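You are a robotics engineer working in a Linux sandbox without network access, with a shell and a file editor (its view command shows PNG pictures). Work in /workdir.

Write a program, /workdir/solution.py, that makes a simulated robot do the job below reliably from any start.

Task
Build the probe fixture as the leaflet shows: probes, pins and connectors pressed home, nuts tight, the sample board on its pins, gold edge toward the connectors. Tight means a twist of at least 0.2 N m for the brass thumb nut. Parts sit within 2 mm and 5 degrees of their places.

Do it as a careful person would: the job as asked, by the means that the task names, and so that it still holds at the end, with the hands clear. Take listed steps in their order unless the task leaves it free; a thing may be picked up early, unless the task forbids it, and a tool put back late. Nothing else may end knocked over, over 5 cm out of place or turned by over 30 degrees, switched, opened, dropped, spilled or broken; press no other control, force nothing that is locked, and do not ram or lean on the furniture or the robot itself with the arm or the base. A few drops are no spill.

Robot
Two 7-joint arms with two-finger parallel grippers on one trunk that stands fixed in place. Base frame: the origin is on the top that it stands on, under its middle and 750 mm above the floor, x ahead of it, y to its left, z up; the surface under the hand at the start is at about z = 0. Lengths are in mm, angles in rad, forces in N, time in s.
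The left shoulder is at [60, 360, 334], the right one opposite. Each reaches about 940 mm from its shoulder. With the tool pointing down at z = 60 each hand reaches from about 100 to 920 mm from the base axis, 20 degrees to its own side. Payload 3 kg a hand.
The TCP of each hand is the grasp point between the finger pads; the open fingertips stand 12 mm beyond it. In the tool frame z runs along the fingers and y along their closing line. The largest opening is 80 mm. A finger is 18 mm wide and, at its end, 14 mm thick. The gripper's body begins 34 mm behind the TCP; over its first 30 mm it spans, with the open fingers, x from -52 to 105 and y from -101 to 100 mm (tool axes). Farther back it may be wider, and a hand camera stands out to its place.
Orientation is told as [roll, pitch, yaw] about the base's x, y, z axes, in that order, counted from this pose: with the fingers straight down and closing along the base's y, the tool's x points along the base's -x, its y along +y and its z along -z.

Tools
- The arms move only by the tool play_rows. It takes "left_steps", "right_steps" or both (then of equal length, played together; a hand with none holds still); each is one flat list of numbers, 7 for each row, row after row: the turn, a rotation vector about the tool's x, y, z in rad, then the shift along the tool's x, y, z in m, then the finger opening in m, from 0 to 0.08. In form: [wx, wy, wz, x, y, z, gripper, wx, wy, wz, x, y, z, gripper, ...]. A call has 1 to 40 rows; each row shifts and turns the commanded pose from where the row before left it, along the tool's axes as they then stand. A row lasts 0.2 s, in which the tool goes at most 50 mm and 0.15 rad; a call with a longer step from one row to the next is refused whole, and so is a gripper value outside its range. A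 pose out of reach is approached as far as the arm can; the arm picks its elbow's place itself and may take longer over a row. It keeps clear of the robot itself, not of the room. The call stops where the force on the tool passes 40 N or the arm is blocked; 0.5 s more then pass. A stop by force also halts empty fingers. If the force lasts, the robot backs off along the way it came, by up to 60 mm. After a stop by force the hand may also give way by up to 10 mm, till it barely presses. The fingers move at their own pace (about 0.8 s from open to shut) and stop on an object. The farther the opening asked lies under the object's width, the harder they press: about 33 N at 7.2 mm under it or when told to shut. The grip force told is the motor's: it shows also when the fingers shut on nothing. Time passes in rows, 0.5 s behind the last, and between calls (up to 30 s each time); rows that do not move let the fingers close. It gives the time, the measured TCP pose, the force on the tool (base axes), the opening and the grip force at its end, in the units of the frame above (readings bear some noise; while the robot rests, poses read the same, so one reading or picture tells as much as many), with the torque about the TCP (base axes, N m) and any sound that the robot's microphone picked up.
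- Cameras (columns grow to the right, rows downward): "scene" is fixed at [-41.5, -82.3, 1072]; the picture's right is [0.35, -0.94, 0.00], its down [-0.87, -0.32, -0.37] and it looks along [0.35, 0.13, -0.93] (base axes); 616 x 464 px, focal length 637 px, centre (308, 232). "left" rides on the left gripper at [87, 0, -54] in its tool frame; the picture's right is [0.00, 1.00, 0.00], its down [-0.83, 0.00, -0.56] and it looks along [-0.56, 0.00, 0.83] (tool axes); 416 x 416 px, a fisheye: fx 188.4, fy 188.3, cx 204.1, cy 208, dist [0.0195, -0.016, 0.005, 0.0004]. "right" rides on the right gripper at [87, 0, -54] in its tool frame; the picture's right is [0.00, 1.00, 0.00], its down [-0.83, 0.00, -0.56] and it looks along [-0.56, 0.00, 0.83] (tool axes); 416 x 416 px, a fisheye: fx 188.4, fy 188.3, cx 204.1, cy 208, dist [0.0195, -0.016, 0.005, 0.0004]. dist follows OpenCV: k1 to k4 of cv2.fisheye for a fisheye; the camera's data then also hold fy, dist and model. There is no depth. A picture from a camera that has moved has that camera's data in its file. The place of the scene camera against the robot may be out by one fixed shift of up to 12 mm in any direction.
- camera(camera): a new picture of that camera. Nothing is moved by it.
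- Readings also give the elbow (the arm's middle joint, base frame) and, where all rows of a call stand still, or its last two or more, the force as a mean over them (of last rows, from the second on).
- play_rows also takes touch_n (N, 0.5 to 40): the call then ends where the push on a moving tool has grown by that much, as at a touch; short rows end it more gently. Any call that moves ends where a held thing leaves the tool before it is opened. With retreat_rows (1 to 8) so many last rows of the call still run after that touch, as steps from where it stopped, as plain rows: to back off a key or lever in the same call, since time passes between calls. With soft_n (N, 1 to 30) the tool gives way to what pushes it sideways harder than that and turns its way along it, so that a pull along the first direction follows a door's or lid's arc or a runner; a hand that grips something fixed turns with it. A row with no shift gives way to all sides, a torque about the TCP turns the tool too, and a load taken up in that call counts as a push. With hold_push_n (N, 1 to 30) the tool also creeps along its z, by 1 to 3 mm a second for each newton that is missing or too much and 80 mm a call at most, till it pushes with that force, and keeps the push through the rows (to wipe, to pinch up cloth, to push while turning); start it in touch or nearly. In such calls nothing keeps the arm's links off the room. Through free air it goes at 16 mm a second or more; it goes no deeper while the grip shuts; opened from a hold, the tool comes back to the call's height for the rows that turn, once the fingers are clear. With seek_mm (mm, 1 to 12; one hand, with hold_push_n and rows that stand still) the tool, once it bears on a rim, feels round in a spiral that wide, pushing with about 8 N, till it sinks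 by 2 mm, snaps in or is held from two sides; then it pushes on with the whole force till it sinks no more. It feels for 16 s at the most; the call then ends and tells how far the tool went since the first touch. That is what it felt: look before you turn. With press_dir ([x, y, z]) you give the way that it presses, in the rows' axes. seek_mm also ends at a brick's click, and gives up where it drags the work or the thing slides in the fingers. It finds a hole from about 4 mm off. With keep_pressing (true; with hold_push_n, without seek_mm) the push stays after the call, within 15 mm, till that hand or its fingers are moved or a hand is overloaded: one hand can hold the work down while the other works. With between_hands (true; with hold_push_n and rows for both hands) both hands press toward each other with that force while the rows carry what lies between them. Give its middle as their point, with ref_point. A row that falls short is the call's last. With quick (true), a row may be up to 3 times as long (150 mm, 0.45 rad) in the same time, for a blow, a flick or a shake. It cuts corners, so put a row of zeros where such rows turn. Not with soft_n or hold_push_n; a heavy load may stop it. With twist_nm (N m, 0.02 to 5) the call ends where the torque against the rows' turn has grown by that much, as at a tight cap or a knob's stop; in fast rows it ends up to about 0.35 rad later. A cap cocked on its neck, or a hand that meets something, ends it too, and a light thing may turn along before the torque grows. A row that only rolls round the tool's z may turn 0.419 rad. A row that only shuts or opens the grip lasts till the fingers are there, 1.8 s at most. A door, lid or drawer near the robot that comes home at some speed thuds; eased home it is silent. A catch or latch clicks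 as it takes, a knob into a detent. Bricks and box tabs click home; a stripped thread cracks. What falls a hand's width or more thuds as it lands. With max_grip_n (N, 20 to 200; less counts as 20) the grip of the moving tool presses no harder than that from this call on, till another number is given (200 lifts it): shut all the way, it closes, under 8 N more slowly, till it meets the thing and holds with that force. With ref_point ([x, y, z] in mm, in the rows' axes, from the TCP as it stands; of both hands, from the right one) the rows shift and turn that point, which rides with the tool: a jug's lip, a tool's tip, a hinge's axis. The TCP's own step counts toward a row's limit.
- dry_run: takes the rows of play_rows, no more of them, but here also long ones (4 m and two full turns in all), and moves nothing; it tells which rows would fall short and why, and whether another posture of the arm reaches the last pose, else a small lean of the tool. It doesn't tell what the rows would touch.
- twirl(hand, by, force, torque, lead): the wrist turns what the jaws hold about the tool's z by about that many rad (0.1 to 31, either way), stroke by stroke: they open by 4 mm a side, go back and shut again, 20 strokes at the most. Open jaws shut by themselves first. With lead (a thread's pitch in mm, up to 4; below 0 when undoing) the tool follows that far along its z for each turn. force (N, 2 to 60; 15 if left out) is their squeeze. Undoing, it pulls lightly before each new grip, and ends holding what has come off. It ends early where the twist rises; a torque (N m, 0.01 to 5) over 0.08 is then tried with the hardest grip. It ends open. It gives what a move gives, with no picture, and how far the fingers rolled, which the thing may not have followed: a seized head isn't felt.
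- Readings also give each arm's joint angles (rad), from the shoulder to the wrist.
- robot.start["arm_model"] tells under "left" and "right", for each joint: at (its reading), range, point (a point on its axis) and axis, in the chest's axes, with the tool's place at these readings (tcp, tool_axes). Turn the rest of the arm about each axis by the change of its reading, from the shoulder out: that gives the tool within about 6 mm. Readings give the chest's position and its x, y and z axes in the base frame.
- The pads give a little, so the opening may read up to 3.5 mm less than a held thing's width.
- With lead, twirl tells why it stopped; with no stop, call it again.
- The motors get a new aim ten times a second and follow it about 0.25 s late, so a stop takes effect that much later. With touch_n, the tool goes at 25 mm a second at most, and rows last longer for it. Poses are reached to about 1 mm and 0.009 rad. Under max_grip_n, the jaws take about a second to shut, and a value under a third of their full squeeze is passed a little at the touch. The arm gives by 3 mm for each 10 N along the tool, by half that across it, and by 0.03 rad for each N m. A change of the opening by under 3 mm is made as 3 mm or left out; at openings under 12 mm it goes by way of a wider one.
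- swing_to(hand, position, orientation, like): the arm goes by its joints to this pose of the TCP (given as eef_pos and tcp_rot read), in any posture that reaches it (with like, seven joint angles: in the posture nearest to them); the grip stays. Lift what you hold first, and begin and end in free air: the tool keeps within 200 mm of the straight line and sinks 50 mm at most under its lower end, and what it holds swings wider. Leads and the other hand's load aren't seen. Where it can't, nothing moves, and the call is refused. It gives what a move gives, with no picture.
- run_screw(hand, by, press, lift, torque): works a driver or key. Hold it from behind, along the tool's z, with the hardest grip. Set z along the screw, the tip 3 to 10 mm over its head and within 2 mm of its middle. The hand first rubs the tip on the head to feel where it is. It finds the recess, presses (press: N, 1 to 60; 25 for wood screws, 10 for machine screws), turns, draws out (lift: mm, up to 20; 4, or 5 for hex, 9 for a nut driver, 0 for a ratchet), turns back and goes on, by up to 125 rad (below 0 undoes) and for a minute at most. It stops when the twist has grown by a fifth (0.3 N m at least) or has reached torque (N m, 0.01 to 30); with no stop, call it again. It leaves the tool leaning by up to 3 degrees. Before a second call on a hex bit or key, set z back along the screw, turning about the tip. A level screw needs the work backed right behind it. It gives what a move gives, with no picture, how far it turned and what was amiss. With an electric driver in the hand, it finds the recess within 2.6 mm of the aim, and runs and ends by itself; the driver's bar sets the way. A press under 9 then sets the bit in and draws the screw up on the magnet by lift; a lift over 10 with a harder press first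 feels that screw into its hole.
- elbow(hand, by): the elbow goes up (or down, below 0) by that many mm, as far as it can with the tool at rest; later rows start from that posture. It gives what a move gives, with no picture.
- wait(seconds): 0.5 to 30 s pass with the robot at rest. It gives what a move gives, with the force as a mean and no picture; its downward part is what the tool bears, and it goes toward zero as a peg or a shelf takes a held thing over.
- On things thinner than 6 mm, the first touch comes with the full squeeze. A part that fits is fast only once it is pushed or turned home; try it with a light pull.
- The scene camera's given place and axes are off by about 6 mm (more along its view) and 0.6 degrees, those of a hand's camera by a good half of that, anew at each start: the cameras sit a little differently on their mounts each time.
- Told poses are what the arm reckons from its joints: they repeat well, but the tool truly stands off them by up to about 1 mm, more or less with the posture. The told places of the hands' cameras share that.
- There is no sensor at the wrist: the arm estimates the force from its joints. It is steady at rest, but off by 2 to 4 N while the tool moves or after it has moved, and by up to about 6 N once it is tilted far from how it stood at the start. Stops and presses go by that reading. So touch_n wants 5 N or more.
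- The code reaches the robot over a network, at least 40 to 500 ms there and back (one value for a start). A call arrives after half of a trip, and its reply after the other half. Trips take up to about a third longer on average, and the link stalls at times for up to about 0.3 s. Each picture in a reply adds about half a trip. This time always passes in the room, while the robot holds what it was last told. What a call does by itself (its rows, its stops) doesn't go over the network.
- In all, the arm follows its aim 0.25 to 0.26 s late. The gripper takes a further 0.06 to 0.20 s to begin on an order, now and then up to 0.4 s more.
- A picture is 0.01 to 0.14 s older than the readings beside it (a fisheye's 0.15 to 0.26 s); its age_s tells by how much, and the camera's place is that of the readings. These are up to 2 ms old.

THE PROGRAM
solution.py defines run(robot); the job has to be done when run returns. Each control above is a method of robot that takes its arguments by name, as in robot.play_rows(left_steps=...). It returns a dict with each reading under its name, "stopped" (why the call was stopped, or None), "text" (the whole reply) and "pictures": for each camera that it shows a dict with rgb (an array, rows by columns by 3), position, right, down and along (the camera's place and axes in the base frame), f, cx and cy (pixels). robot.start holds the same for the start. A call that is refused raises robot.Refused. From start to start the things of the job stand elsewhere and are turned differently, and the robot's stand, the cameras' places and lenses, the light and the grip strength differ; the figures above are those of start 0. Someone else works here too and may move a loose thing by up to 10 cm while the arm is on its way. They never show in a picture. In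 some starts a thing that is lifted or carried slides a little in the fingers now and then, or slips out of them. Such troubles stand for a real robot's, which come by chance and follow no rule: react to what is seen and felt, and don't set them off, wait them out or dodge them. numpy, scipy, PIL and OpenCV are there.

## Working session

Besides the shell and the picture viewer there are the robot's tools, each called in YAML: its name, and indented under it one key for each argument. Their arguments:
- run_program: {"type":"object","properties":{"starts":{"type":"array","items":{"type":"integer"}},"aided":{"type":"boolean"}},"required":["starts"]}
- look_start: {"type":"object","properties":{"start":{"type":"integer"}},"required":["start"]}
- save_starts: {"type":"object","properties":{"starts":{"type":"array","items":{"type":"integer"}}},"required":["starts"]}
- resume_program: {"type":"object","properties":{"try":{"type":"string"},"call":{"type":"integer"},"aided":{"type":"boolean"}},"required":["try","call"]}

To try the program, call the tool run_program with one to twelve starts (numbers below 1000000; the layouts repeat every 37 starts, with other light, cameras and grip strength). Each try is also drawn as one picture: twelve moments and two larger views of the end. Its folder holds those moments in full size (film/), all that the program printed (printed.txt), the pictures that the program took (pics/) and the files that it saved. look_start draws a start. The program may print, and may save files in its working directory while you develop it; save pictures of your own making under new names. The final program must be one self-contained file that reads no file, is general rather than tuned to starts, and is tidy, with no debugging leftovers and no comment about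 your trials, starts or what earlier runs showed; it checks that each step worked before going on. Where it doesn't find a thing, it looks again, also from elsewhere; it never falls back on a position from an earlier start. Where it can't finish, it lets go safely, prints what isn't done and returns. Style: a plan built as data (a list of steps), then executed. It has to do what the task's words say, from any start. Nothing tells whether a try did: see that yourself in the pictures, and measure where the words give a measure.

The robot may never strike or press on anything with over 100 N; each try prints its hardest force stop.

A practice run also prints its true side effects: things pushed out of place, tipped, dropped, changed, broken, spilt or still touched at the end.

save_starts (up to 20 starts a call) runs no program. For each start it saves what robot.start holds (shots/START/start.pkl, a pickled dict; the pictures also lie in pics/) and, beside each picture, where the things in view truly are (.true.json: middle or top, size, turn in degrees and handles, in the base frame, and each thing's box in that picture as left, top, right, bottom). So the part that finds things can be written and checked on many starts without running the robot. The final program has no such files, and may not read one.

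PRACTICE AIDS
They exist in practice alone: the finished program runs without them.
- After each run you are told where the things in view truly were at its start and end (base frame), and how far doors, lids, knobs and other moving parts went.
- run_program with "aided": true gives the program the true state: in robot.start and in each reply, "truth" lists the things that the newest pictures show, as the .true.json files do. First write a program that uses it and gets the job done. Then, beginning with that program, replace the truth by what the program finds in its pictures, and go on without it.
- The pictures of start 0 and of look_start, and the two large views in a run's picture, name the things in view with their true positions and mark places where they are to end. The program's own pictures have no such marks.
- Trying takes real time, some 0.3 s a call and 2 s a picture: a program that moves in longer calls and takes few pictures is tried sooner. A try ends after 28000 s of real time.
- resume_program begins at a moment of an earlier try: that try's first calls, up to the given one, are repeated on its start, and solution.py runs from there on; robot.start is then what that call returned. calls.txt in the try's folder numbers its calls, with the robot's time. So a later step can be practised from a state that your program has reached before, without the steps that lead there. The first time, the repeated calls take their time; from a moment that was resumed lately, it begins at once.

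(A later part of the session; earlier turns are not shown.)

run_program:
  starts: [2,3,5,6,7,8,9,10,12,20,24,26]
  aided: true

```text
start 2: the program ran to its end; ended at 819 s after 404 calls; force stops 11, the hardest at 60 N; side effects: none; picture: runs/024_start2/film.png
truly, at the start (base frame, mm): fixture base middle [315.0, 165.0, 40.0], turned -90.0 degrees; white spacer middle [372.0, -26.0, 22.0], turned -5.0 degrees; white spacer middle [378.0, -95.0, 22.0], turned -71.0 degrees; white spacer middle [381.0, 7.0, 22.0], turned 108.0 degrees; white spacer middle [405.0, -174.0, 22.0], turned 26.0 degrees; guide plate middle [252.0, 497.0, 27.0], turned 171.0 degrees; green sample board middle [298.0, 360.0, 28.0], turned 3.0 degrees; red probe middle [243.0, -110.0, 32.0], turned -90.0 degrees; blue probe middle [243.0, -10.0, 32.0], turned -90.0 degrees; red probe middle [289.0, -110.0, 32.0], turned -90.0 degrees; blue probe middle [243.0, -60.0, 32.0], turned -90.0 degrees; blue probe middle [289.0, -60.0, 32.0], turned -90.0 degrees; red probe middle [289.0, -10.0, 32.0], turned -90.0 degrees; locating pin middle [243.0, -160.0, 38.0], turned -90.0 degrees; locating pin middle [289.0, -160.0, 38.0], turned -90.0 degrees; grey connector middle [405.0, 5.0, 14.0], turned -109.0 degrees
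truly, at the end (base frame, mm): fixture base middle [315.0, 165.0, 40.0], turned -90.0 degrees; white spacer middle [372.0, -26.0, 22.0], turned -5.0 degrees; white spacer middle [378.0, -95.0, 22.0], turned -71.0 degrees; white spacer middle [381.0, 7.0, 22.0], turned 108.0 degrees; white spacer middle [405.0, -174.0, 22.0], turned 26.0 degrees; guide plate middle [252.0, 497.0, 27.0], turned 171.0 degrees; green sample board middle [298.0, 360.0, 28.0], turned 3.0 degrees; red probe middle [352.0, 137.0, 59.0], turned -46.0 degrees; blue probe middle [318.0, 165.0, 59.0], turned -90.0 degrees; red probe middle [318.0, 137.0, 59.0], turned -30.0 degrees; blue probe middle [352.0, 193.0, 59.0], turned -59.0 degrees; blue probe middle [352.0, 165.0, 59.0], turned -14.0 degrees; red probe middle [318.0, 193.0, 59.0], turned -139.0 degrees; locating pin middle [125.0, 44.0, 6.0], turned -41.0 degrees; locating pin middle [336.0, 220.0, 65.0], turned -44.0 degrees; grey connector middle [405.0, 5.0, 14.0], turned -109.0 degrees
the pin at (-56, 20): the pin doesn't sit on its seat.
the pin at (-56, 20): the left arm was stopped on its way.
the pin at (-56, 20): the left arm was stopped on its way.
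the pin at (-56, 20): the left arm was stopped on its way.
the pin at (-56, 20): the left arm was stopped on its way.
the pin at (-56, 20): the left arm was stopped on its way.
the pin at (-56, 20): the left arm was stopped on its way.
the pin at (-56, 20): the left arm was stopped on its way.
the pin at (-56, 20): the left arm was stopped on its way.
the pin at (-56, 20): the left arm was stopped on its way.
the pin at (-56, 20): the left arm was stopped on its way.
the pin at (-56, 20): the left arm was stopped on its way.
Stopped, because it failed again and again. Not done: the pin at (-56, 20); the pin at (56, 20); the grey connector at (-45, -66); the green connector at (45, -66); the spacer at (-86, -18); the spacer at (86, 58); the spacer at (86, -18); the spacer at (-86, 58); the plate at (0, 20); the nut at (-86, -18); the nut at (86, 58); the nut at (86, -18); the nut at (-86, 58); the board at (0, 20).

start 3: the program ran to its end; ended at 1048 s after 354 calls; force stops 0; side effects: none; picture: runs/024_start3/film.png
truly, at the start (base frame, mm): fixture base middle [308.0, 106.0, 40.0], turned 158.0 degrees; white spacer middle [421.0, -49.0, 22.0], turned 30.0 degrees; white spacer middle [447.0, -225.0, 22.0], turned 169.0 degrees; white spacer middle [468.0, -115.0, 8.0], turned 90.0 degrees; white spacer middle [408.0, -222.0, 22.0], turned 178.0 degrees; guide plate middle [227.0, 432.0, 27.0], turned -1.0 degrees; green sample board middle [287.0, 301.0, 28.0], turned 8.0 degrees; red probe middle [243.0, -160.0, 32.0], turned -90.0 degrees; blue probe middle [243.0, -60.0, 32.0], turned -90.0 degrees; red probe middle [289.0, -160.0, 32.0], turned -90.0 degrees; blue probe middle [243.0, -110.0, 32.0], turned -90.0 degrees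; blue probe middle [289.0, -110.0, 32.0], turned -90.0 degrees; red probe middle [289.0, -60.0, 32.0], turned -90.0 degrees; locating pin middle [243.0, -210.0, 38.0], turned -90.0 degrees; locating pin middle [289.0, -210.0, 38.0], turned -90.0 degrees; grey connector middle [392.0, -114.0, 21.0], turned 85.0 degrees
truly, at the end (base frame, mm): fixture base middle [308.0, 106.0, 40.0], turned 158.0 degrees; white spacer middle [421.0, -49.0, 22.0], turned 30.0 degrees; white spacer middle [394.0, 90.0, 49.0], turned 92.0 degrees; white spacer middle [235.0, 155.0, 49.0], turned -158.0 degrees; white spacer middle [207.0, 85.0, 49.0], turned 145.0 degrees; guide plate middle [227.0, 432.0, 27.0], turned -1.0 degrees; green sample board middle [287.0, 301.0, 28.0], turned 8.0 degrees; locating pin middle [353.0, 66.0, 65.0], turned 23.0 degrees; grey connector middle [375.0, 150.0, 51.0], turned 157.0 degrees; brass thumb nut middle [335.0, -60.0, 15.0], turned -90.0 degrees; brass thumb nut middle [335.0, -110.0, 15.0], turned -90.0 degrees; brass thumb nut middle [335.0, -160.0, 15.0], turned -90.0 degrees; brass thumb nut middle [335.0, -210.0, 15.0], turned -90.0 degrees; yellow t-shirt middle [412.0, 680.0, 43.0], its own corners (two of the hem, then the upper outer ends) [[290.0, 691.0, 6.0], [428.0, 697.0, 5.0], [303.0, 581.0, 9.0], [333.0, 747.0, 5.0]], the middle of its top edge [545.0, 656.0, 13.0], 13% lying open; laundry tote middle [415.0, 675.0, 38.0], turned -90.0 degrees
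the spacer at (-86, 58): the left arm doesn't reach the place in that posture.
the spacer at (-86, 58): the left arm doesn't reach the place in that posture.
the spacer at (-86, 58): the right arm doesn't reach the place in that posture.
the spacer at (-86, 58): the right arm doesn't reach the place in that posture.
the spacer at (-86, 58): the left arm doesn't reach the place in that posture.
the spacer at (-86, 58): the right arm doesn't reach the place in that posture.
the spacer at (-86, 58): the left arm doesn't reach the place in that posture.
the spacer at (-86, 58): the left arm doesn't reach the place in that posture.
the spacer at (-86, 58): the right arm doesn't reach the place in that posture.
the spacer at (-86, 58): the right arm doesn't reach the place in that posture.
the spacer at (-86, 58): the left arm doesn't reach the place in that posture.
the spacer at (-86, 58): the right arm doesn't reach the place in that posture.
Stopped, because it failed again and again. Not done: the spacer at (-86, 58); the plate at (0, 20); the nut at (-86, -18); the nut at (86, 58); the nut at (86, -18); the nut at (-86, 58); the board at (0, 20).

start 5: the program did not end by itself; ended at 146 s after 79 calls; force stops 0; side effects: none; picture: runs/024_start5/film.png
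truly, at the start (base frame, mm): fixture base middle [250.0, 174.0, 40.0], turned 162.0 degrees; white spacer middle [399.0, 2.0, 22.0], turned 130.0 degrees; white spacer middle [380.0, -62.0, 22.0], turned -95.0 degrees; white spacer middle [375.0, -112.0, 22.0], turned -95.0 degrees; white spacer middle [424.0, -179.0, 22.0], turned 7.0 degrees; guide plate middle [272.0, 487.0, 27.0], turned 7.0 degrees; green sample board middle [287.0, 377.0, 28.0], turned 7.0 degrees; red probe middle [238.0, -100.0, 32.0], turned -95.0 degrees; blue probe middle [246.0, -1.0, 32.0], turned -95.0 degrees; red probe middle [284.0, -104.0, 32.0], turned -95.0 degrees; blue probe middle [242.0, -50.0, 32.0], turned -95.0 degrees; blue probe middle [288.0, -54.0, 32.0], turned -95.0 degrees; red probe middle [292.0, -5.0, 32.0], turned -95.0 degrees; locating pin middle [234.0, -150.0, 38.0], turned -95.0 degrees; locating pin middle [279.0, -154.0, 38.0], turned -95.0 degrees; grey connector middle [427.0, -46.0, 25.0], turned -95.0 degrees
truly, at the end (base frame, mm): fixture base middle [250.0, 174.0, 40.0], turned 162.0 degrees; white spacer middle [399.0, 2.0, 22.0], turned 130.0 degrees; white spacer middle [380.0, -62.0, 22.0], turned -95.0 degrees; white spacer middle [375.0, -112.0, 22.0], turned -95.0 degrees; white spacer middle [424.0, -179.0, 22.0], turned 7.0 degrees; guide plate middle [272.0, 487.0, 27.0], turned 7.0 degrees; green sample board middle [287.0, 377.0, 28.0], turned 7.0 degrees; red probe middle [238.0, -100.0, 32.0], turned -95.0 degrees; blue probe middle [246.0, -1.0, 32.0], turned -95.0 degrees; red probe middle [284.0, -104.0, 32.0], turned -95.0 degrees; blue probe middle [242.0, -50.0, 32.0], turned -95.0 degrees; blue probe middle [288.0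, -54.0, 32.0], turned -95.0 degrees; red probe middle [292.0, -5.0, 32.0], turned -95.0 degrees; locating pin middle [234.0, -150.0, 38.0], turned -95.0 degrees; locating pin middle [279.0, -154.0, 38.0], turned -95.0 degrees; grey connector middle [427.0, -46.0, 25.0], turned -95.0 degrees

start 6: the program ran to its end; ended at 1220 s after 590 calls; force stops 1, the hardest at 44 N; side effects: none; picture: runs/024_start6/film.png
truly, at the start (base frame, mm): fixture base middle [300.0, 184.0, 40.0], turned 171.0 degrees; white spacer middle [398.0, 29.0, 22.0], turned 103.0 degrees; white spacer middle [381.0, -10.0, 22.0], turned -90.0 degrees; white spacer middle [379.0, -85.0, 22.0], turned 110.0 degrees; white spacer middle [396.0, -155.0, 8.0], turned 3.0 degrees; guide plate middle [417.0, 543.0, 25.0], turned -20.0 degrees; green sample board middle [335.0, 404.0, 28.0], turned 0.0 degrees; red probe middle [243.0, -60.0, 32.0], turned -90.0 degrees; blue probe middle [243.0, 40.0, 32.0], turned -90.0 degrees; red probe middle [289.0, -60.0, 32.0], turned -90.0 degrees; blue probe middle [243.0, -10.0, 32.0], turned -90.0 degrees; blue probe middle [289.0, -10.0, 32.0], turned -90.0 degrees; red probe middle [289.0, 40.0, 32.0], turned -90.0 degrees; locating pin middle [243.0, -110.0, 38.0], turned -90.0 degrees; locating pin middle [289.0, -110.0, 38.0], turned -90.0 degrees; grey connector middle [427.0, 10.0, 25.0], turned -90.0 degrees
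truly, at the end (base frame, mm): fixture base middle [309.0, 174.0, 42.0], turned 166.0 degrees; white spacer middle [379.0, 98.0, 53.0], turned -44.0 degrees; guide plate middle [305.0, 156.0, 75.0], turned -14.0 degrees; green sample board middle [335.0, 404.0, 28.0], turned 0.0 degrees; red probe middle [281.0, 178.0, 61.0], turned -104.0 degrees; blue probe middle [300.0, 139.0, 62.0], turned -59.0 degrees; red probe middle [273.0, 145.0, 62.0], turned -28.0 degrees; blue probe middle [309.0, 172.0, 61.0], turned -46.0 degrees; blue probe middle [328.0, 132.0, 62.0], turned -8.0 degrees; red probe middle [336.0, 165.0, 62.0], turned -147.0 degrees; locating pin middle [359.0, 142.0, 68.0], turned -60.0 degrees; locating pin middle [250.0, 168.0, 67.0], turned -16.0 degrees; grey connector middle [369.0, 228.0, 53.0], turned -14.0 degrees; green connector middle [281.0, 249.0, 52.0], turned -14.0 degrees; brass thumb nut middle [335.0, 40.0, 15.0], turned -90.0 degrees; brass thumb nut middle [335.0, -10.0, 15.0], turned -90.0 degrees
the spacer at (86, 58): the fingers didn't get hold of the spacer.
the spacer at (86, 58): the fingers didn't get hold of the spacer.
the spacer at (86, -18): the spacer isn't where it was.
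the nut at (-86, -18): the nut doesn't sit on its seat.
the nut at (-86, -18): the nut slipped out of the fingers.
the nut at (-86, -18): the nut slipped out of the fingers.
the nut at (-86, -18): the nut slipped out of the fingers.
the nut at (-86, -18): the nut slipped out of the fingers.
the nut at (-86, -18): the nut isn't where it was.
the nut at (-86, -18): the nut slipped out of the fingers.
the nut at (-86, -18): the nut slipped out of the fingers.
the nut at (-86, -18): the nut slipped out of the fingers.
the nut at (-86, -18): the nut slipped out of the fingers.
the nut at (-86, -18): the nut slipped out of the fingers.
the nut at (-86, -18): the nut slipped out of the fingers.
Stopped, because it failed again and again. Not done: the nut at (-86, -18); the nut at (86, 58); the nut at (86, -18); the nut at (-86, 58); the board at (0, 20).

start 7: the program ran to its end; ended at 1346 s after 659 calls; force stops 0; side effects: none; picture: runs/024_start7/film.png
truly, at the start (base frame, mm): fixture base middle [280.0, 182.0, 40.0], turned -162.0 degrees; white spacer middle [434.0, -97.0, 22.0], turned 107.0 degrees; white spacer middle [381.0, -60.0, 22.0], turned -90.0 degrees; white spacer middle [381.0, -110.0, 22.0], turned -90.0 degrees; white spacer middle [381.0, -160.0, 22.0], turned -90.0 degrees; guide plate middle [385.0, 480.0, 25.0], turned -168.0 degrees; green sample board middle [311.0, 366.0, 28.0], turned 3.0 degrees; red probe middle [243.0, -110.0, 32.0], turned -90.0 degrees; blue probe middle [243.0, -10.0, 32.0], turned -90.0 degrees; red probe middle [289.0, -110.0, 32.0], turned -90.0 degrees; blue probe middle [243.0, -60.0, 32.0], turned -90.0 degrees; blue probe middle [289.0, -60.0, 32.0], turned -90.0 degrees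; red probe middle [289.0, -10.0, 32.0], turned -90.0 degrees; locating pin middle [243.0, -160.0, 38.0], turned -90.0 degrees; locating pin middle [289.0, -160.0, 38.0], turned -90.0 degrees; grey connector middle [427.0, -40.0, 25.0], turned -90.0 degrees
truly, at the end (base frame, mm): fixture base middle [280.0, 181.0, 40.0], turned -162.0 degrees; guide plate middle [286.0, 162.0, 72.0], turned -162.0 degrees; green sample board middle [286.0, 162.0, 92.0], turned -162.0 degrees; red probe middle [254.0, 170.0, 59.0], turned -116.0 degrees; blue probe middle [292.0, 146.0, 59.0], turned -27.0 degrees; red probe middle [265.0, 137.0, 59.0], turned -26.0 degrees; blue probe middle [281.0, 179.0, 59.0], turned 169.0 degrees; blue probe middle [318.0, 155.0, 59.0], turned -11.0 degrees; red probe middle [308.0, 187.0, 59.0], turned -118.0 degrees; locating pin middle [340.0, 180.0, 65.0], turned -116.0 degrees; locating pin middle [233.0, 145.0, 65.0], turned 20.0 degrees; grey connector middle [302.0, 258.0, 51.0], turned 19.0 degrees; green connector middle [217.0, 230.0, 51.0], turned 19.0 degrees; brass thumb nut middle [193.0, 171.0, 76.0], turned -59.0 degrees; brass thumb nut middle [380.0, 153.0, 76.0], turned -56.0 degrees; brass thumb nut middle [356.0, 226.0, 76.0], turned -96.0 degrees
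the grey connector at (-45, -66): the grey connector isn't where it was.
The fixture is built.

start 8: the program ran to its end; ended at 659 s after 339 calls; force stops 11, the hardest at 54 N; side effects: none; picture: runs/024_start8/film.png
truly, at the start (base frame, mm): fixture base middle [315.0, 215.0, 40.0], turned -90.0 degrees; white spacer middle [381.0, 40.0, 22.0], turned -90.0 degrees; white spacer middle [422.0, -133.0, 22.0], turned 40.0 degrees; white spacer middle [381.0, -60.0, 22.0], turned -90.0 degrees; white spacer middle [381.0, -110.0, 22.0], turned -90.0 degrees; guide plate middle [409.0, 570.0, 25.0], turned -3.0 degrees; green sample board middle [332.0, 408.0, 28.0], turned -2.0 degrees; red probe middle [243.0, -60.0, 32.0], turned -90.0 degrees; blue probe middle [243.0, 40.0, 32.0], turned -90.0 degrees; red probe middle [289.0, -60.0, 32.0], turned -90.0 degrees; blue probe middle [243.0, -10.0, 32.0], turned -90.0 degrees; blue probe middle [289.0, -10.0, 32.0], turned -90.0 degrees; red probe middle [289.0, 40.0, 32.0], turned -90.0 degrees; locating pin middle [243.0, -110.0, 38.0], turned -90.0 degrees; locating pin middle [289.0, -110.0, 38.0], turned -90.0 degrees; grey connector middle [427.0, 10.0, 25.0], turned -90.0 degrees
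truly, at the end (base frame, mm): fixture base middle [315.0, 215.0, 40.0], turned -90.0 degrees; white spacer middle [381.0, 40.0, 22.0], turned -90.0 degrees; white spacer middle [422.0, -133.0, 22.0], turned 40.0 degrees; white spacer middle [381.0, -60.0, 22.0], turned -90.0 degrees; white spacer middle [381.0, -110.0, 22.0], turned -90.0 degrees; guide plate middle [409.0, 570.0, 25.0], turned -3.0 degrees; green sample board middle [332.0, 408.0, 28.0], turned -2.0 degrees; red probe middle [318.0, 187.0, 59.0], turned -119.0 degrees; blue probe middle [352.0, 243.0, 59.0], turned -30.0 degrees; red probe middle [352.0, 187.0, 59.0], turned 16.0 degrees; blue probe middle [318.0, 215.0, 59.0], turned -119.0 degrees; blue probe middle [352.0, 215.0, 59.0], turned -15.0 degrees; red probe middle [318.0, 243.0, 59.0], turned -130.0 degrees; locating pin middle [335.0, 273.0, 65.0], turned -135.0 degrees; locating pin middle [123.0, 23.0, 6.0], turned 60.0 degrees; grey connector middle [427.0, 10.0, 25.0], turned -90.0 degrees
the pin at (-56, 20): the pin doesn't sit on its seat.
The right arm keeps its posture: it found no way there; nothing moved
The right arm keeps its posture: it found no way there; nothing moved
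The right arm keeps its posture: it found no way there; nothing moved
the pin at (-56, 20): the right arm was stopped on its way.
the pin at (-56, 20): the right arm was stopped on its way.
the pin at (-56, 20): the right arm was stopped on its way.
the pin at (-56, 20): the right arm was stopped on its way.
the pin at (-56, 20): the right arm was stopped on its way.
the pin at (-56, 20): the right arm was stopped on its way.
the pin at (-56, 20): the right arm was stopped on its way.
the pin at (-56, 20): the right arm was stopped on its way.
the pin at (-56, 20): the right arm was stopped on its way.
the pin at (-56, 20): the right arm was stopped on its way.
the pin at (-56, 20): the right arm was stopped on its way.
Stopped, because it failed again and again. Not done: the pin at (-56, 20); the pin at (56, 20); the grey connector at (-45, -66); the green connector at (45, -66); the spacer at (-86, -18); the spacer at (86, 58); the spacer at (86, -18); the spacer at (-86, 58); the plate at (0, 20); the nut at (-86, -18); the nut at (86, 58); the nut at (86, -18); the nut at (-86, 58); the board at (0, 20).

start 9: the program ran to its end; ended at 2376 s after 962 calls; force stops 5, the hardest at 41 N; side effects: none; picture: runs/024_start9/film.png
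truly, at the start (base frame, mm): fixture base middle [315.0, 115.0, 40.0], turned -90.0 degrees; white spacer middle [416.0, -41.0, 22.0], turned -18.0 degrees; white spacer middle [362.0, -53.0, 22.0], turned 13.0 degrees; white spacer middle [424.0, -138.0, 22.0], turned -60.0 degrees; white spacer middle [387.0, -244.0, 8.0], turned -177.0 degrees; guide plate middle [404.0, 434.0, 26.0], turned 159.0 degrees; green sample board middle [336.0, 301.0, 28.0], turned 2.0 degrees; red probe middle [245.0, -158.0, 32.0], turned -86.0 degrees; blue probe middle [239.0, -58.0, 32.0], turned -86.0 degrees; red probe middle [291.0, -155.0, 32.0], turned -86.0 degrees; blue probe middle [242.0, -108.0, 32.0], turned -86.0 degrees; blue probe middle [288.0, -105.0, 32.0], turned -86.0 degrees; red probe middle [285.0, -55.0, 32.0], turned -86.0 degrees; locating pin middle [248.0, -208.0, 38.0], turned -86.0 degrees; locating pin middle [294.0, -205.0, 38.0], turned -86.0 degrees; grey connector middle [369.0, -174.0, 14.0], turned 102.0 degrees
truly, at the end (base frame, mm): fixture base middle [313.0, 115.0, 40.0], turned -90.0 degrees; white spacer middle [296.0, 201.0, 48.0], turned -17.0 degrees; white spacer middle [371.0, 28.0, 48.0], turned -18.0 degrees; white spacer middle [295.0, 29.0, 48.0], turned -16.0 degrees; white spacer middle [372.0, 200.0, 48.0], turned -105.0 degrees; guide plate middle [333.0, 114.0, 72.0], turned 90.0 degrees; green sample board middle [333.0, 115.0, 92.0], turned -90.0 degrees; red probe middle [350.0, 87.0, 59.0], turned -44.0 degrees; blue probe middle [350.0, 115.0, 59.0], turned -104.0 degrees; red probe middle [316.0, 87.0, 59.0], turned -58.0 degrees; blue probe middle [351.0, 143.0, 59.0], turned 13.0 degrees; blue probe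 middle [316.0, 115.0, 59.0], turned -25.0 degrees; red probe middle [317.0, 143.0, 59.0], turned 4.0 degrees; locating pin middle [334.0, 171.0, 65.0], turned -45.0 degrees; locating pin middle [333.0, 59.0, 65.0], turned -43.0 degrees; grey connector middle [248.0, 159.0, 52.0], turned 90.0 degrees
the blue probe at (0, 3): the blue probe didn't go home.
the grey connector at (-45, -66): the fingers didn't get hold of the grey connector.
the grey connector at (-45, -66): the grey connector didn't go home.
the grey connector at (-45, -66): the right arm was stopped on its way.
the grey connector at (-45, -66): the grey connector didn't go home.
the grey connector at (-45, -66): the right arm was stopped on its way.
the grey connector at (-45, -66): the grey connector didn't go home.
the grey connector at (-45, -66): the right arm was stopped on its way.
the grey connector at (-45, -66): the grey connector didn't go home.
the green connector at (45, -66): the green connector was laid where it can be gripped better.
the green connector at (45, -66): the fingers didn't get hold of the green connector.
the green connector at (45, -66): the green connector didn't go home.
the nut at (86, -18): the nut slipped out of the fingers.
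the nut at (86, -18): the nut slipped out of the fingers.
The fixture is built.

start 10: the program ran to its end; ended at 579 s after 267 calls; force stops 1, the hardest at 40 N; side effects: none; picture: runs/024_start10/film.png
truly, at the start (base frame, mm): fixture base middle [282.0, 215.0, 40.0], turned 19.0 degrees; white spacer middle [393.0, 25.0, 22.0], turned 43.0 degrees; white spacer middle [414.0, -131.0, 22.0], turned -90.0 degrees; white spacer middle [394.0, -14.0, 22.0], turned -99.0 degrees; white spacer middle [381.0, -110.0, 22.0], turned -90.0 degrees; guide plate middle [271.0, 544.0, 27.0], turned 5.0 degrees; green sample board middle [280.0, 433.0, 28.0], turned 5.0 degrees; red probe middle [243.0, -60.0, 32.0], turned -90.0 degrees; blue probe middle [243.0, 40.0, 32.0], turned -90.0 degrees; red probe middle [289.0, -60.0, 32.0], turned -90.0 degrees; blue probe middle [243.0, -10.0, 32.0], turned -90.0 degrees; blue probe middle [289.0, -10.0, 32.0], turned -90.0 degrees; red probe middle [289.0, 40.0, 32.0], turned -90.0 degrees; locating pin middle [243.0, -110.0, 38.0], turned -90.0 degrees; locating pin middle [289.0, -110.0, 38.0], turned -90.0 degrees; grey connector middle [402.0, -69.0, 14.0], turned 68.0 degrees
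truly, at the end (base frame, mm): fixture base middle [282.0, 215.0, 40.0], turned 19.0 degrees; white spacer middle [393.0, 25.0, 22.0], turned 43.0 degrees; white spacer middle [414.0, -131.0, 22.0], turned -90.0 degrees; white spacer middle [394.0, -14.0, 22.0], turned -99.0 degrees; white spacer middle [381.0, -110.0, 22.0], turned -90.0 degrees; guide plate middle [271.0, 544.0, 27.0], turned 5.0 degrees; green sample board middle [280.0, 433.0, 28.0], turned 5.0 degrees; blue probe middle [243.0, 40.0, 32.0], turned -90.0 degrees; red probe middle [308.0, 227.0, 59.0], turned -73.0 degrees; blue probe middle [243.0, -10.0, 32.0], turned -90.0 degrees; blue probe middle [289.0, -10.0, 32.0], turned -90.0 degrees; red probe middle [254.0, 209.0, 59.0], turned -117.0 degrees; locating pin middle [243.0, -110.0, 38.0], turned -90.0 degrees; locating pin middle [289.0, -110.0, 38.0], turned -90.0 degrees; grey connector middle [402.0, -69.0, 14.0], turned 68.0 degrees; green connector middle [427.0, -80.0, 25.0], turned -90.0 degrees
the red probe at (28, 3): the red probe slipped out of the fingers.
the red probe at (28, 3): the red probe was laid where it can be gripped better.
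the red probe at (28, 37): the left arm was stopped on its way.
the red probe at (28, 37): the red probe isn't where it was.
Stopped, because the red probe wasn't found. Not done: the red probe at (28, 37); the blue probe at (0, 3); the blue probe at (-28, 37); the blue probe at (0, 37); the pin at (-56, 20); the pin at (56, 20); the grey connector at (-45, -66); the green connector at (45, -66); the spacer at (-86, -18); the spacer at (86, 58); the spacer at (86, -18); the spacer at (-86, 58); the plate at (0, 20); the nut at (-86, -18); the nut at (86, 58); the nut at (86, -18); the nut at (-86, 58); the board at (0, 20).

start 12: the program ran to its end; ended at 1135 s after 554 calls; force stops 10, the hardest at 45 N; side effects: none; picture: runs/024_start12/film.png
truly, at the start (base frame, mm): fixture base middle [361.0, 107.0, 40.0], turned 99.0 degrees; white spacer middle [394.0, -73.0, 22.0], turned 16.0 degrees; white spacer middle [433.0, -136.0, 22.0], turned 101.0 degrees; white spacer middle [381.0, -160.0, 22.0], turned -90.0 degrees; white spacer middle [439.0, -259.0, 8.0], turned 4.0 degrees; guide plate middle [231.0, 423.0, 26.0], turned 167.0 degrees; green sample board middle [264.0, 312.0, 28.0], turned -9.0 degrees; red probe middle [243.0, -160.0, 32.0], turned -90.0 degrees; blue probe middle [243.0, -60.0, 32.0], turned -90.0 degrees; red probe middle [289.0, -160.0, 32.0], turned -90.0 degrees; blue probe middle [243.0, -110.0, 32.0], turned -90.0 degrees; blue probe middle [289.0, -110.0, 32.0], turned -90.0 degrees; red probe middle [289.0, -60.0, 32.0], turned -90.0 degrees; locating pin middle [243.0, -210.0, 38.0], turned -90.0 degrees; locating pin middle [289.0, -210.0, 38.0], turned -90.0 degrees; grey connector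 middle [427.0, -90.0, 25.0], turned -90.0 degrees
truly, at the end (base frame, mm): fixture base middle [361.0, 107.0, 40.0], turned 99.0 degrees; white spacer middle [392.0, 24.0, 49.0], turned -21.0 degrees; white spacer middle [291.0, 183.0, 49.0], turned 146.0 degrees; white spacer middle [366.0, 195.0, 49.0], turned -52.0 degrees; white spacer middle [317.0, 13.0, 49.0], turned -6.0 degrees; guide plate middle [302.0, 110.0, 85.0], turned 50.0 degrees; green sample board middle [264.0, 312.0, 28.0], turned -9.0 degrees; red probe middle [354.0, 134.0, 59.0], turned -119.0 degrees; blue probe middle [358.0, 106.0, 59.0], turned -66.0 degrees; blue probe middle [325.0, 101.0, 59.0], turned -22.0 degrees; blue probe middle [329.0, 74.0, 59.0], turned -72.0 degrees; red probe middle [362.0, 79.0, 59.0], turned -31.0 degrees; locating pin middle [350.0, 48.0, 65.0], turned -27.0 degrees; locating pin middle [332.0, 159.0, 66.0], turned -57.0 degrees; grey connector middle [433.0, 72.0, 51.0], turned -81.0 degrees; green connector middle [420.0, 161.0, 51.0], turned -81.0 degrees
the plate at (0, 20): the plate slipped out of the fingers.
the plate at (0, 20): the right arm was stopped on its way.
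the plate at (0, 20): the right arm was stopped on its way.
the plate at (0, 20): the right arm was stopped on its way.
the plate at (0, 20): the right arm was stopped on its way.
the plate at (0, 20): the right arm was stopped on its way.
the plate at (0, 20): the right arm was stopped on its way.
the plate at (0, 20): the right arm was stopped on its way.
the plate at (0, 20): the left arm was stopped on its way.
the plate at (0, 20): the left arm was stopped on its way.
the plate at (0, 20): the left arm was stopped on its way.
Stopped, because the plate wasn't found. Not done: the plate at (0, 20); the nut at (-86, -18); the nut at (86, 58); the nut at (86, -18); the nut at (-86, 58); the board at (0, 20).

start 20: the program ran to its end; ended at 625 s after 324 calls; force stops 11, the hardest at 48 N; side effects: none; picture: runs/024_start20/film.png
truly, at the start (base frame, mm): fixture base middle [315.0, 165.0, 40.0], turned -90.0 degrees; white spacer middle [403.0, -30.0, 22.0], turned -69.0 degrees; white spacer middle [389.0, -70.0, 22.0], turned 10.0 degrees; white spacer middle [381.0, -110.0, 22.0], turned -90.0 degrees; white spacer middle [470.0, -93.0, 8.0], turned -89.0 degrees; guide plate middle [275.0, 518.0, 27.0], turned -2.0 degrees; green sample board middle [278.0, 381.0, 28.0], turned 11.0 degrees; red probe middle [243.0, -110.0, 32.0], turned -90.0 degrees; blue probe middle [243.0, -10.0, 32.0], turned -90.0 degrees; red probe middle [289.0, -110.0, 32.0], turned -90.0 degrees; blue probe middle [243.0, -60.0, 32.0], turned -90.0 degrees; blue probe middle [289.0, -60.0, 32.0], turned -90.0 degrees; red probe middle [289.0, -10.0, 32.0], turned -90.0 degrees; locating pin middle [243.0, -160.0, 38.0], turned -90.0 degrees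; locating pin middle [289.0, -160.0, 38.0], turned -90.0 degrees; grey connector middle [458.0, -16.0, 9.0], turned -92.0 degrees
truly, at the end (base frame, mm): fixture base middle [315.0, 165.0, 40.0], turned -90.0 degrees; white spacer middle [403.0, -30.0, 22.0], turned -70.0 degrees; white spacer middle [389.0, -70.0, 22.0], turned 10.0 degrees; white spacer middle [381.0, -110.0, 22.0], turned -90.0 degrees; white spacer middle [470.0, -93.0, 8.0], turned -89.0 degrees; guide plate middle [275.0, 518.0, 27.0], turned -2.0 degrees; green sample board middle [278.0, 381.0, 28.0], turned 11.0 degrees; red probe middle [352.0, 137.0, 59.0], turned -30.0 degrees; blue probe middle [318.0, 165.0, 59.0], turned -90.0 degrees; red probe middle [318.0, 137.0, 59.0], turned -30.0 degrees; blue probe middle [352.0, 193.0, 59.0], turned -58.0 degrees; blue probe middle [352.0, 165.0, 59.0], turned -50.0 degrees; red probe middle [318.0, 193.0, 59.0], turned -120.0 degrees; locating pin middle [142.0, 62.0, 29.0], turned -88.0 degrees; locating pin middle [336.0, 221.0, 65.0], turned -45.0 degrees; grey connector middle [458.0, -16.0, 9.0], turned -92.0 degrees
the pin at (-56, 20): the pin doesn't sit on its seat.
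The right arm keeps its posture: it found no way there; nothing moved
The right arm keeps its posture: it found no way there; nothing moved
The right arm keeps its posture: it found no way there; nothing moved
The right arm keeps its posture: it found no way there; nothing moved
The right arm keeps its posture: it found no way there; nothing moved
the pin at (-56, 20): the left arm was stopped on its way.
the pin at (-56, 20): the left arm was stopped on its way.
the pin at (-56, 20): the left arm was stopped on its way.
the pin at (-56, 20): the left arm was stopped on its way.
the pin at (-56, 20): the left arm was stopped on its way.
the pin at (-56, 20): the left arm was stopped on its way.
the pin at (-56, 20): the left arm was stopped on its way.
the pin at (-56, 20): the left arm was stopped on its way.
the pin at (-56, 20): the left arm was stopped on its way.
the pin at (-56, 20): the left arm was stopped on its way.
the pin at (-56, 20): the left arm was stopped on its way.
Stopped, because it failed again and again. Not done: the pin at (-56, 20); the pin at (56, 20); the grey connector at (-45, -66); the green connector at (45, -66); the spacer at (-86, -18); the spacer at (86, 58); the spacer at (86, -18); the spacer at (-86, 58); the plate at (0, 20); the nut at (-86, -18); the nut at (86, 58); the nut at (86, -18); the nut at (-86, 58); the board at (0, 20).

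start 24: the program ran to its end; ended at 1469 s after 721 calls; force stops 1, the hardest at 40 N; side effects: none; picture: runs/024_start24/film.png
truly, at the start (base frame, mm): fixture base middle [223.0, 61.0, 40.0], turned -14.0 degrees; white spacer middle [381.0, -110.0, 22.0], turned -90.0 degrees; white spacer middle [381.0, -160.0, 22.0], turned -90.0 degrees; white spacer middle [348.0, -210.0, 22.0], turned 48.0 degrees; white spacer middle [381.0, -260.0, 22.0], turned -90.0 degrees; guide plate middle [305.0, 392.0, 27.0], turned -1.0 degrees; green sample board middle [304.0, 281.0, 28.0], turned -1.0 degrees; red probe middle [243.0, -210.0, 32.0], turned -90.0 degrees; blue probe middle [243.0, -110.0, 32.0], turned -90.0 degrees; red probe middle [289.0, -210.0, 32.0], turned -90.0 degrees; blue probe middle [243.0, -160.0, 32.0], turned -90.0 degrees; blue probe middle [289.0, -160.0, 32.0], turned -90.0 degrees; red probe middle [289.0, -110.0, 32.0], turned -90.0 degrees; locating pin middle [243.0, -260.0, 38.0], turned -90.0 degrees; locating pin middle [289.0, -260.0, 38.0], turned -90.0 degrees; grey connector middle [427.0, -140.0, 25.0], turned -90.0 degrees
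truly, at the end (base frame, mm): fixture base middle [131.0, 44.0, 40.0], turned -63.0 degrees; white spacer middle [222.0, -6.0, 48.0], turned 159.0 degrees; white spacer middle [155.0, -41.0, 49.0], turned 54.0 degrees; guide plate middle [149.0, 54.0, 72.0], turned -63.0 degrees; green sample board middle [149.0, 54.0, 92.0], turned -63.0 degrees; locating pin middle [175.0, 4.0, 65.0], turned -30.0 degrees; locating pin middle [124.0, 104.0, 65.0], turned 166.0 degrees; grey connector middle [52.0, 54.0, 51.0], turned 117.0 degrees; green connector middle [93.0, -26.0, 51.0], turned 117.0 degrees; brass thumb nut middle [76.0, 113.0, 76.0], turned -59.0 degrees; brass thumb nut middle [222.0, -6.0, 76.0], turned -82.0 degrees; brass thumb nut middle [144.0, 147.0, 76.0], turned 129.0 degrees; brass thumb nut middle [154.0, -41.0, 76.0], turned -160.0 degrees; yellow t-shirt middle [412.0, 630.0, 43.0], its own corners (two of the hem, then the upper outer ends) [[290.0, 641.0, 6.0], [428.0, 647.0, 5.0], [303.0, 531.0, 9.0], [333.0, 697.0, 5.0]], the middle of its top edge [545.0, 606.0, 13.0], 13% lying open; laundry tote middle [415.0, 625.0, 38.0], turned -90.0 degrees; folded yellow t-shirt middle [377.0, -476.0, 29.0], turned -89.0 degrees
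The right arm keeps its posture: it found no way there; nothing moved
the nut at (-86, 58): the right arm was stopped on its way.
the nut at (-86, 58): the nut slipped out of the fingers.
the nut at (-86, 58): the nut slipped out of the fingers.
the nut at (-86, 58): the nut slipped out of the fingers.
the nut at (-86, 58): the base isn't where it was.
The fixture is built.

start 26: the program ran to its end; ended at 262 s after 115 calls; force stops 0; side effects: probe is still touched; picture: runs/024_start26/film.png
truly, at the start (base frame, mm): fixture base middle [260.0, -151.0, 40.0], turned 16.0 degrees; white spacer middle [381.0, -310.0, 22.0], turned -90.0 degrees; white spacer middle [391.0, -369.0, 22.0], turned -151.0 degrees; white spacer middle [382.0, -440.0, 22.0], turned -100.0 degrees; white spacer middle [432.0, -386.0, 22.0], turned 122.0 degrees; guide plate middle [234.0, 178.0, 26.0], turned -180.0 degrees; green sample board middle [295.0, 63.0, 28.0], turned -6.0 degrees; red probe middle [243.0, -410.0, 32.0], turned -90.0 degrees; blue probe middle [243.0, -310.0, 32.0], turned -90.0 degrees; red probe middle [289.0, -410.0, 32.0], turned -90.0 degrees; blue probe middle [243.0, -360.0, 32.0], turned -90.0 degrees; blue probe middle [289.0, -360.0, 32.0], turned -90.0 degrees; red probe middle [289.0, -310.0, 32.0], turned -90.0 degrees; locating pin middle [243.0, -460.0, 38.0], turned -90.0 degrees; locating pin middle [289.0, -460.0, 38.0], turned -90.0 degrees; grey connector middle [419.0, -290.0, 21.0], turned -96.0 degrees
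truly, at the end (base frame, mm): fixture base middle [260.0, -151.0, 40.0], turned 16.0 degrees; white spacer middle [381.0, -310.0, 22.0], turned -90.0 degrees; white spacer middle [391.0, -369.0, 22.0], turned -150.0 degrees; white spacer middle [382.0, -440.0, 22.0], turned -99.0 degrees; white spacer middle [432.0, -386.0, 22.0], turned 122.0 degrees; guide plate middle [234.0, 178.0, 26.0], turned -180.0 degrees; green sample board middle [295.0, 63.0, 28.0], turned -6.0 degrees; red probe middle [243.0, -410.0, 115.0], turned -90.0 degrees; blue probe middle [243.0, -310.0, 32.0], turned -90.0 degrees; red probe middle [286.0, -141.0, 59.0], turned -88.0 degrees; blue probe middle [243.0, -360.0, 32.0], turned -90.0 degrees; blue probe middle [289.0, -360.0, 32.0], turned -90.0 degrees; red probe middle [232.0, -156.0, 59.0], turned -73.0 degrees; locating pin middle [243.0, -460.0, 38.0], turned -90.0 degrees; locating pin middle [289.0, -460.0, 38.0], turned -90.0 degrees; grey connector middle [419.0, -290.0, 21.0], turned -96.0 degrees
the red probe at (28, 37): the left arm fell short.
the red probe at (28, 37): the left arm fell short.
the red probe at (28, 37): the left arm fell short.
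the red probe at (28, 37): the left arm fell short.
the red probe at (28, 37): the left arm fell short.
the red probe at (28, 37): the left arm fell short.
the red probe at (28, 37): the left arm fell short.
the red probe at (28, 37): the left arm fell short.
the red probe at (28, 37): the left arm fell short.
the red probe at (28, 37): the left arm fell short.
the red probe at (28, 37): the left arm fell short.
the red probe at (28, 37): the left arm fell short.
Stopped, because it failed again and again. Not done: the red probe at (28, 37); the blue probe at (0, 3); the blue probe at (-28, 37); the blue probe at (0, 37); the pin at (-56, 20); the pin at (56, 20); the grey connector at (-45, -66); the green connector at (45, -66); the spacer at (-86, -18); the spacer at (86, 58); the spacer at (86, -18); the spacer at (-86, 58); the plate at (0, 20); the nut at (-86, -18); the nut at (86, 58); the nut at (86, -18); the nut at (-86, 58); the board at (0, 20).
While clearing away: the left arm fell short.
```

```bash
cd /workdir; cat w/lg.py; tail -5 runs/024_start5/log.txt | cut -c1-250; cat runs/024_start5/printed.txt | tail; grep -n "STEP\|MISHAP" runs/024_start2/log.txt | head -14
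```

```text
"""lg.py run from_step [to_step] [-s]: compact log"""
import sys,re,glob
f=glob.glob(f'/workdir/runs/{sys.argv[1]}')[0]+'/log.txt'; short='-s' in sys.argv; A=[a for a in sys.argv[2:] if a!='-s']
a=int(A[0]); b=int(A[1]) if len(A)>1 else a; on=False
for l in open(f):
    m=re.match(r'== STEP (\d+)',l)
    if m: on=a<=int(m[1])<=b
    if not on: continue
    l=l.rstrip()
    if short and l.startswith('  #') and not any(k in l for k in('seek','dry','camera','limit')): continue
    if short and 'check_base' in l: continue
    l=re.sub(r'STOP stopped in row \d+ \(\w+ hand\): the force on the tool changed.*?(?= the |$)','TOUCH',l)
    l=re.sub(r'STOP stopped in row \d+ \(\w+ hand\): ','STOP ',l); l=re.sub(r'the \w+ tool went since the first touch','went',l)
    l=re.sub(r"[{}']",'',l).replace('hold_push_n','push').replace('it sank and bears again, or is','sank').replace('-0.00','0').replace('0.00','0').replace('camera ','')
    l=re.sub(r' q3 \S+','',l) if '-q' not in sys.argv and 'swing' not in l else l
    print(l[:220])
  #76 143s camera left shot 20
  #78 146s l 8r  (411.2,-42.7,202.3) (0.00,0.00,-2.62) F (-1,1,1) Mz0.06 o79.9 g0 q7 -1.71 q3 0.31 
  #79 146s camera left shot 21
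NOTE spacer 0.41 (379.5,-61.5,22.4) t0.0 y-8.9 TRUE (380,-62,22) t0 y-95
NOTE green connector 0.45 (391.4,-175.2,13.2) t90.0 y54.1
1:== STEP 0 finding the parts after call 0 at 0s
88:== STEP 1 the red probe at (-28, 3) after call 85 at 148s
122:== STEP 2 the red probe at (28, 3) after call 110 at 208s
168:== STEP 3 the red probe at (28, 37) after call 145 at 267s
195:== STEP 4 the blue probe at (0, 3) after call 163 at 296s
233:== STEP 5 the blue probe at (-28, 37) after call 192 at 344s
262:== STEP 6 the blue probe at (0, 37) after call 212 at 375s
301:== STEP 7 the pin at (-56, 20) after call 242 at 425s
344:MISHAP the pin doesn't sit on its seat
418:MISHAP the left arm was stopped on its way
424:MISHAP the left arm was stopped on its way
430:MISHAP the left arm was stopped on its way
436:MISHAP the left arm was stopped on its way
444:MISHAP the left arm was stopped on its way
```

```bash
cd /workdir; ls runs/024_start5 | head; tail -3 runs/024_start5/calls.txt; python3 w/lg.py 024_start5 0 -s | grep -v "shot" | head -50; cat w/t24.py | head -60
```

```text
calls.txt
film
film.png
log.txt
pics
printed.txt
shots
solution.py
states
77 143.3 s dry_run
78 145.5 s play_rows
79 145.7 s camera
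== STEP 0 finding the parts after call 0 at 0s
NOTE base 0.57 (249.4,173.8,39.3) t0.0 y162.1 TRUE (250,174,40) t0 y162
NOTE leaflet 0.71 (629.0,309.5,102.6) t60.0 y-79.7
NOTE plate 0.60 (271.0,486.4,28.6) t0.0 y7.4 TRUE (272,487,27) t0 y7
NOTE board 0.48 (285.4,376.3,29.1) t0.0 y7.4 TRUE (287,377,28) t0 y7
NOTE tray 0.65 (331.5,-84.0,11.2) t0.0 y-95.0
NOTE red probe 0.47 (237.0,-100.0,31.7) t0.0 y-96.4 TRUE (238,-100,32) t0 y-95
NOTE red probe 0.43 (282.9,-103.9,31.7) t0.0 y-98.5 TRUE (284,-104,32) t0 y-95
NOTE blue probe 0.37 (246.8,-0.8,32.9) t0.0 y-91.7 TRUE (246,-1,32) t0 y-95
NOTE blue probe 0.36 (242.3,-49.9,32.8) t0.0 y-99.3 TRUE (242,-50,32) t0 y-95
NOTE pin 0.44 (233.5,-150.1,37.1) t0.0 y-93.8 TRUE (234,-150,38) t0 y-95
NOTE pin 0.38 (278.6,-154.1,36.9) t0.0 y-92.4 TRUE (279,-154,38) t0 y-95
NOTE nut 0.62 (333.2,-57.2,15.0) t0.0 y-16.0
NOTE nut 0.62 (324.6,-157.8,14.2) t0.0 y51.7
NOTE nut 0.62 (329.0,-107.7,14.5) t0.0 y17.4
NOTE nut 0.59 (337.9,-7.7,15.9) t0.0 y1.6
NOTE spacer 0.50 (423.2,-178.2,21.9) t0.0 y-2.3 TRUE (424,-179,22) t0 y7
NOTE spacer 0.50 (374.6,-111.5,22.0) t0.0 y-8.1 TRUE (375,-112,22) t0 y-95
DO look_closer
DO look_closer
NOTE spacer 0.46 (399.0,3.4,22.6) t0.0 y-12.2 TRUE (399,2,22) t0 y130
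DO look_closer
NOTE spacer 0.41 (379.5,-61.5,22.4) t0.0 y-8.9 TRUE (380,-62,22) t0 y-95
NOTE green connector 0.45 (391.4,-175.2,13.2) t90.0 y54.1
from dv import *
import time,os,types
np.set_printoptions(precision=0,suppress=True,linewidth=200)
def fake():
    st=pickle.load(open('/workdir/shots/0/start.pkl','rb')); return types.SimpleNamespace(start=st)
def world(run):
    job=Job(fake()); f=f'/workdir/w/world_{run}.pkl'
    if os.path.exists(f):
        L,job.bulky=pickle.load(open(f,'rb'))
        for n,R,p,s in L: job.things.append(Thing(LEAFLET_STAND if n=='leaflet' else KINDS[n].shape,Pose(R,p),KINDS[n],None,s))
        return job
    t0=time.process_time()
    S=shots(run); M=calib(run); V=views_of(S,[0,1,2,3,4,5,10,11,12,13,14],M); job.look_closer=lambda t,v:job.note(t)
    job.bulky=find_bulky(V,(90,620,-700,800)); job.locate([KINDS[n] for n in LARGE],V,TABLE,[17])
    V+=views_of(S,[8,9],M); tray=job.known('tray')[0]
    job.locate([k for k in KINDS.values() if k.name not in LARGE],V,np.clip(around(tray.middle,260),(70,70,-700,-700),(540,540,700,700)),[5])
    print(run,f'{time.process_time()-t0:.0f}s',' '.join(f'{t.kind.name[:4]}{t.score*100:.0f}' for t in job.things),'missing',[k.name for k in KINDS.values() if job.missing(k)])
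    pickle.dump(([(t.kind.name,t.pose.R,t.pose.p,t.score) for t in job.things],job.bulky),open(f,'wb')); return job
def hd(h):
    tool=h.pose@h.grip.pose; tilt,yaw,tw=h.arm.bearing(tool)
    return f"{h.arm.side[0]} c{h.cost:.1f} g{h.grip.cost or 0:.1f}{'SNATCH' if h.grip.cost is None else ''} w{h.grip.width} t{np.degrees(length(tilt)):.0f} z{tool.p[2]:.0f}"
if __name__=='__main__':
  for run in [f'013_start{a}' for a in sys.argv[1:]]:
    job=world(run); out=[]; t00=time.process_time()
    for step in PLAN:
        if step.skill is not Job.mount: continue
        t0=time.process_time(); seat=job.base.pose@step.seat
        way=job.choose([t for t in job.known(step.part) if not t.seat],seat)
        dt=time.process_time()-t0
        if not way.thing: print('  ',step.part,'NONE'); continue
        out.append(f'{way.pick.arm.side[0]}{way.cost:.0f}')
        if way.cost>6 or way.tool or dt>4: print('  ',step.part,f'{way.cost:.1f} {dt:.1f}s',descr(way.thing.shape,way.thing.pose),'|',hd(way.pick),'|',hd(way.place) if way.place else 'RELAY','|',(np.degrees(way.pick.arm.bearing(way.tool)[0]),np.degrees([way.pick.arm.bearing(way.tool)[1]])) if way.tool else '')
        way.thing.seat=step.seat; job.move_base(job.base.pose)
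    print(run,' '.join(out),f'{time.process_time()-t00:.0f}s',flush=True)
```

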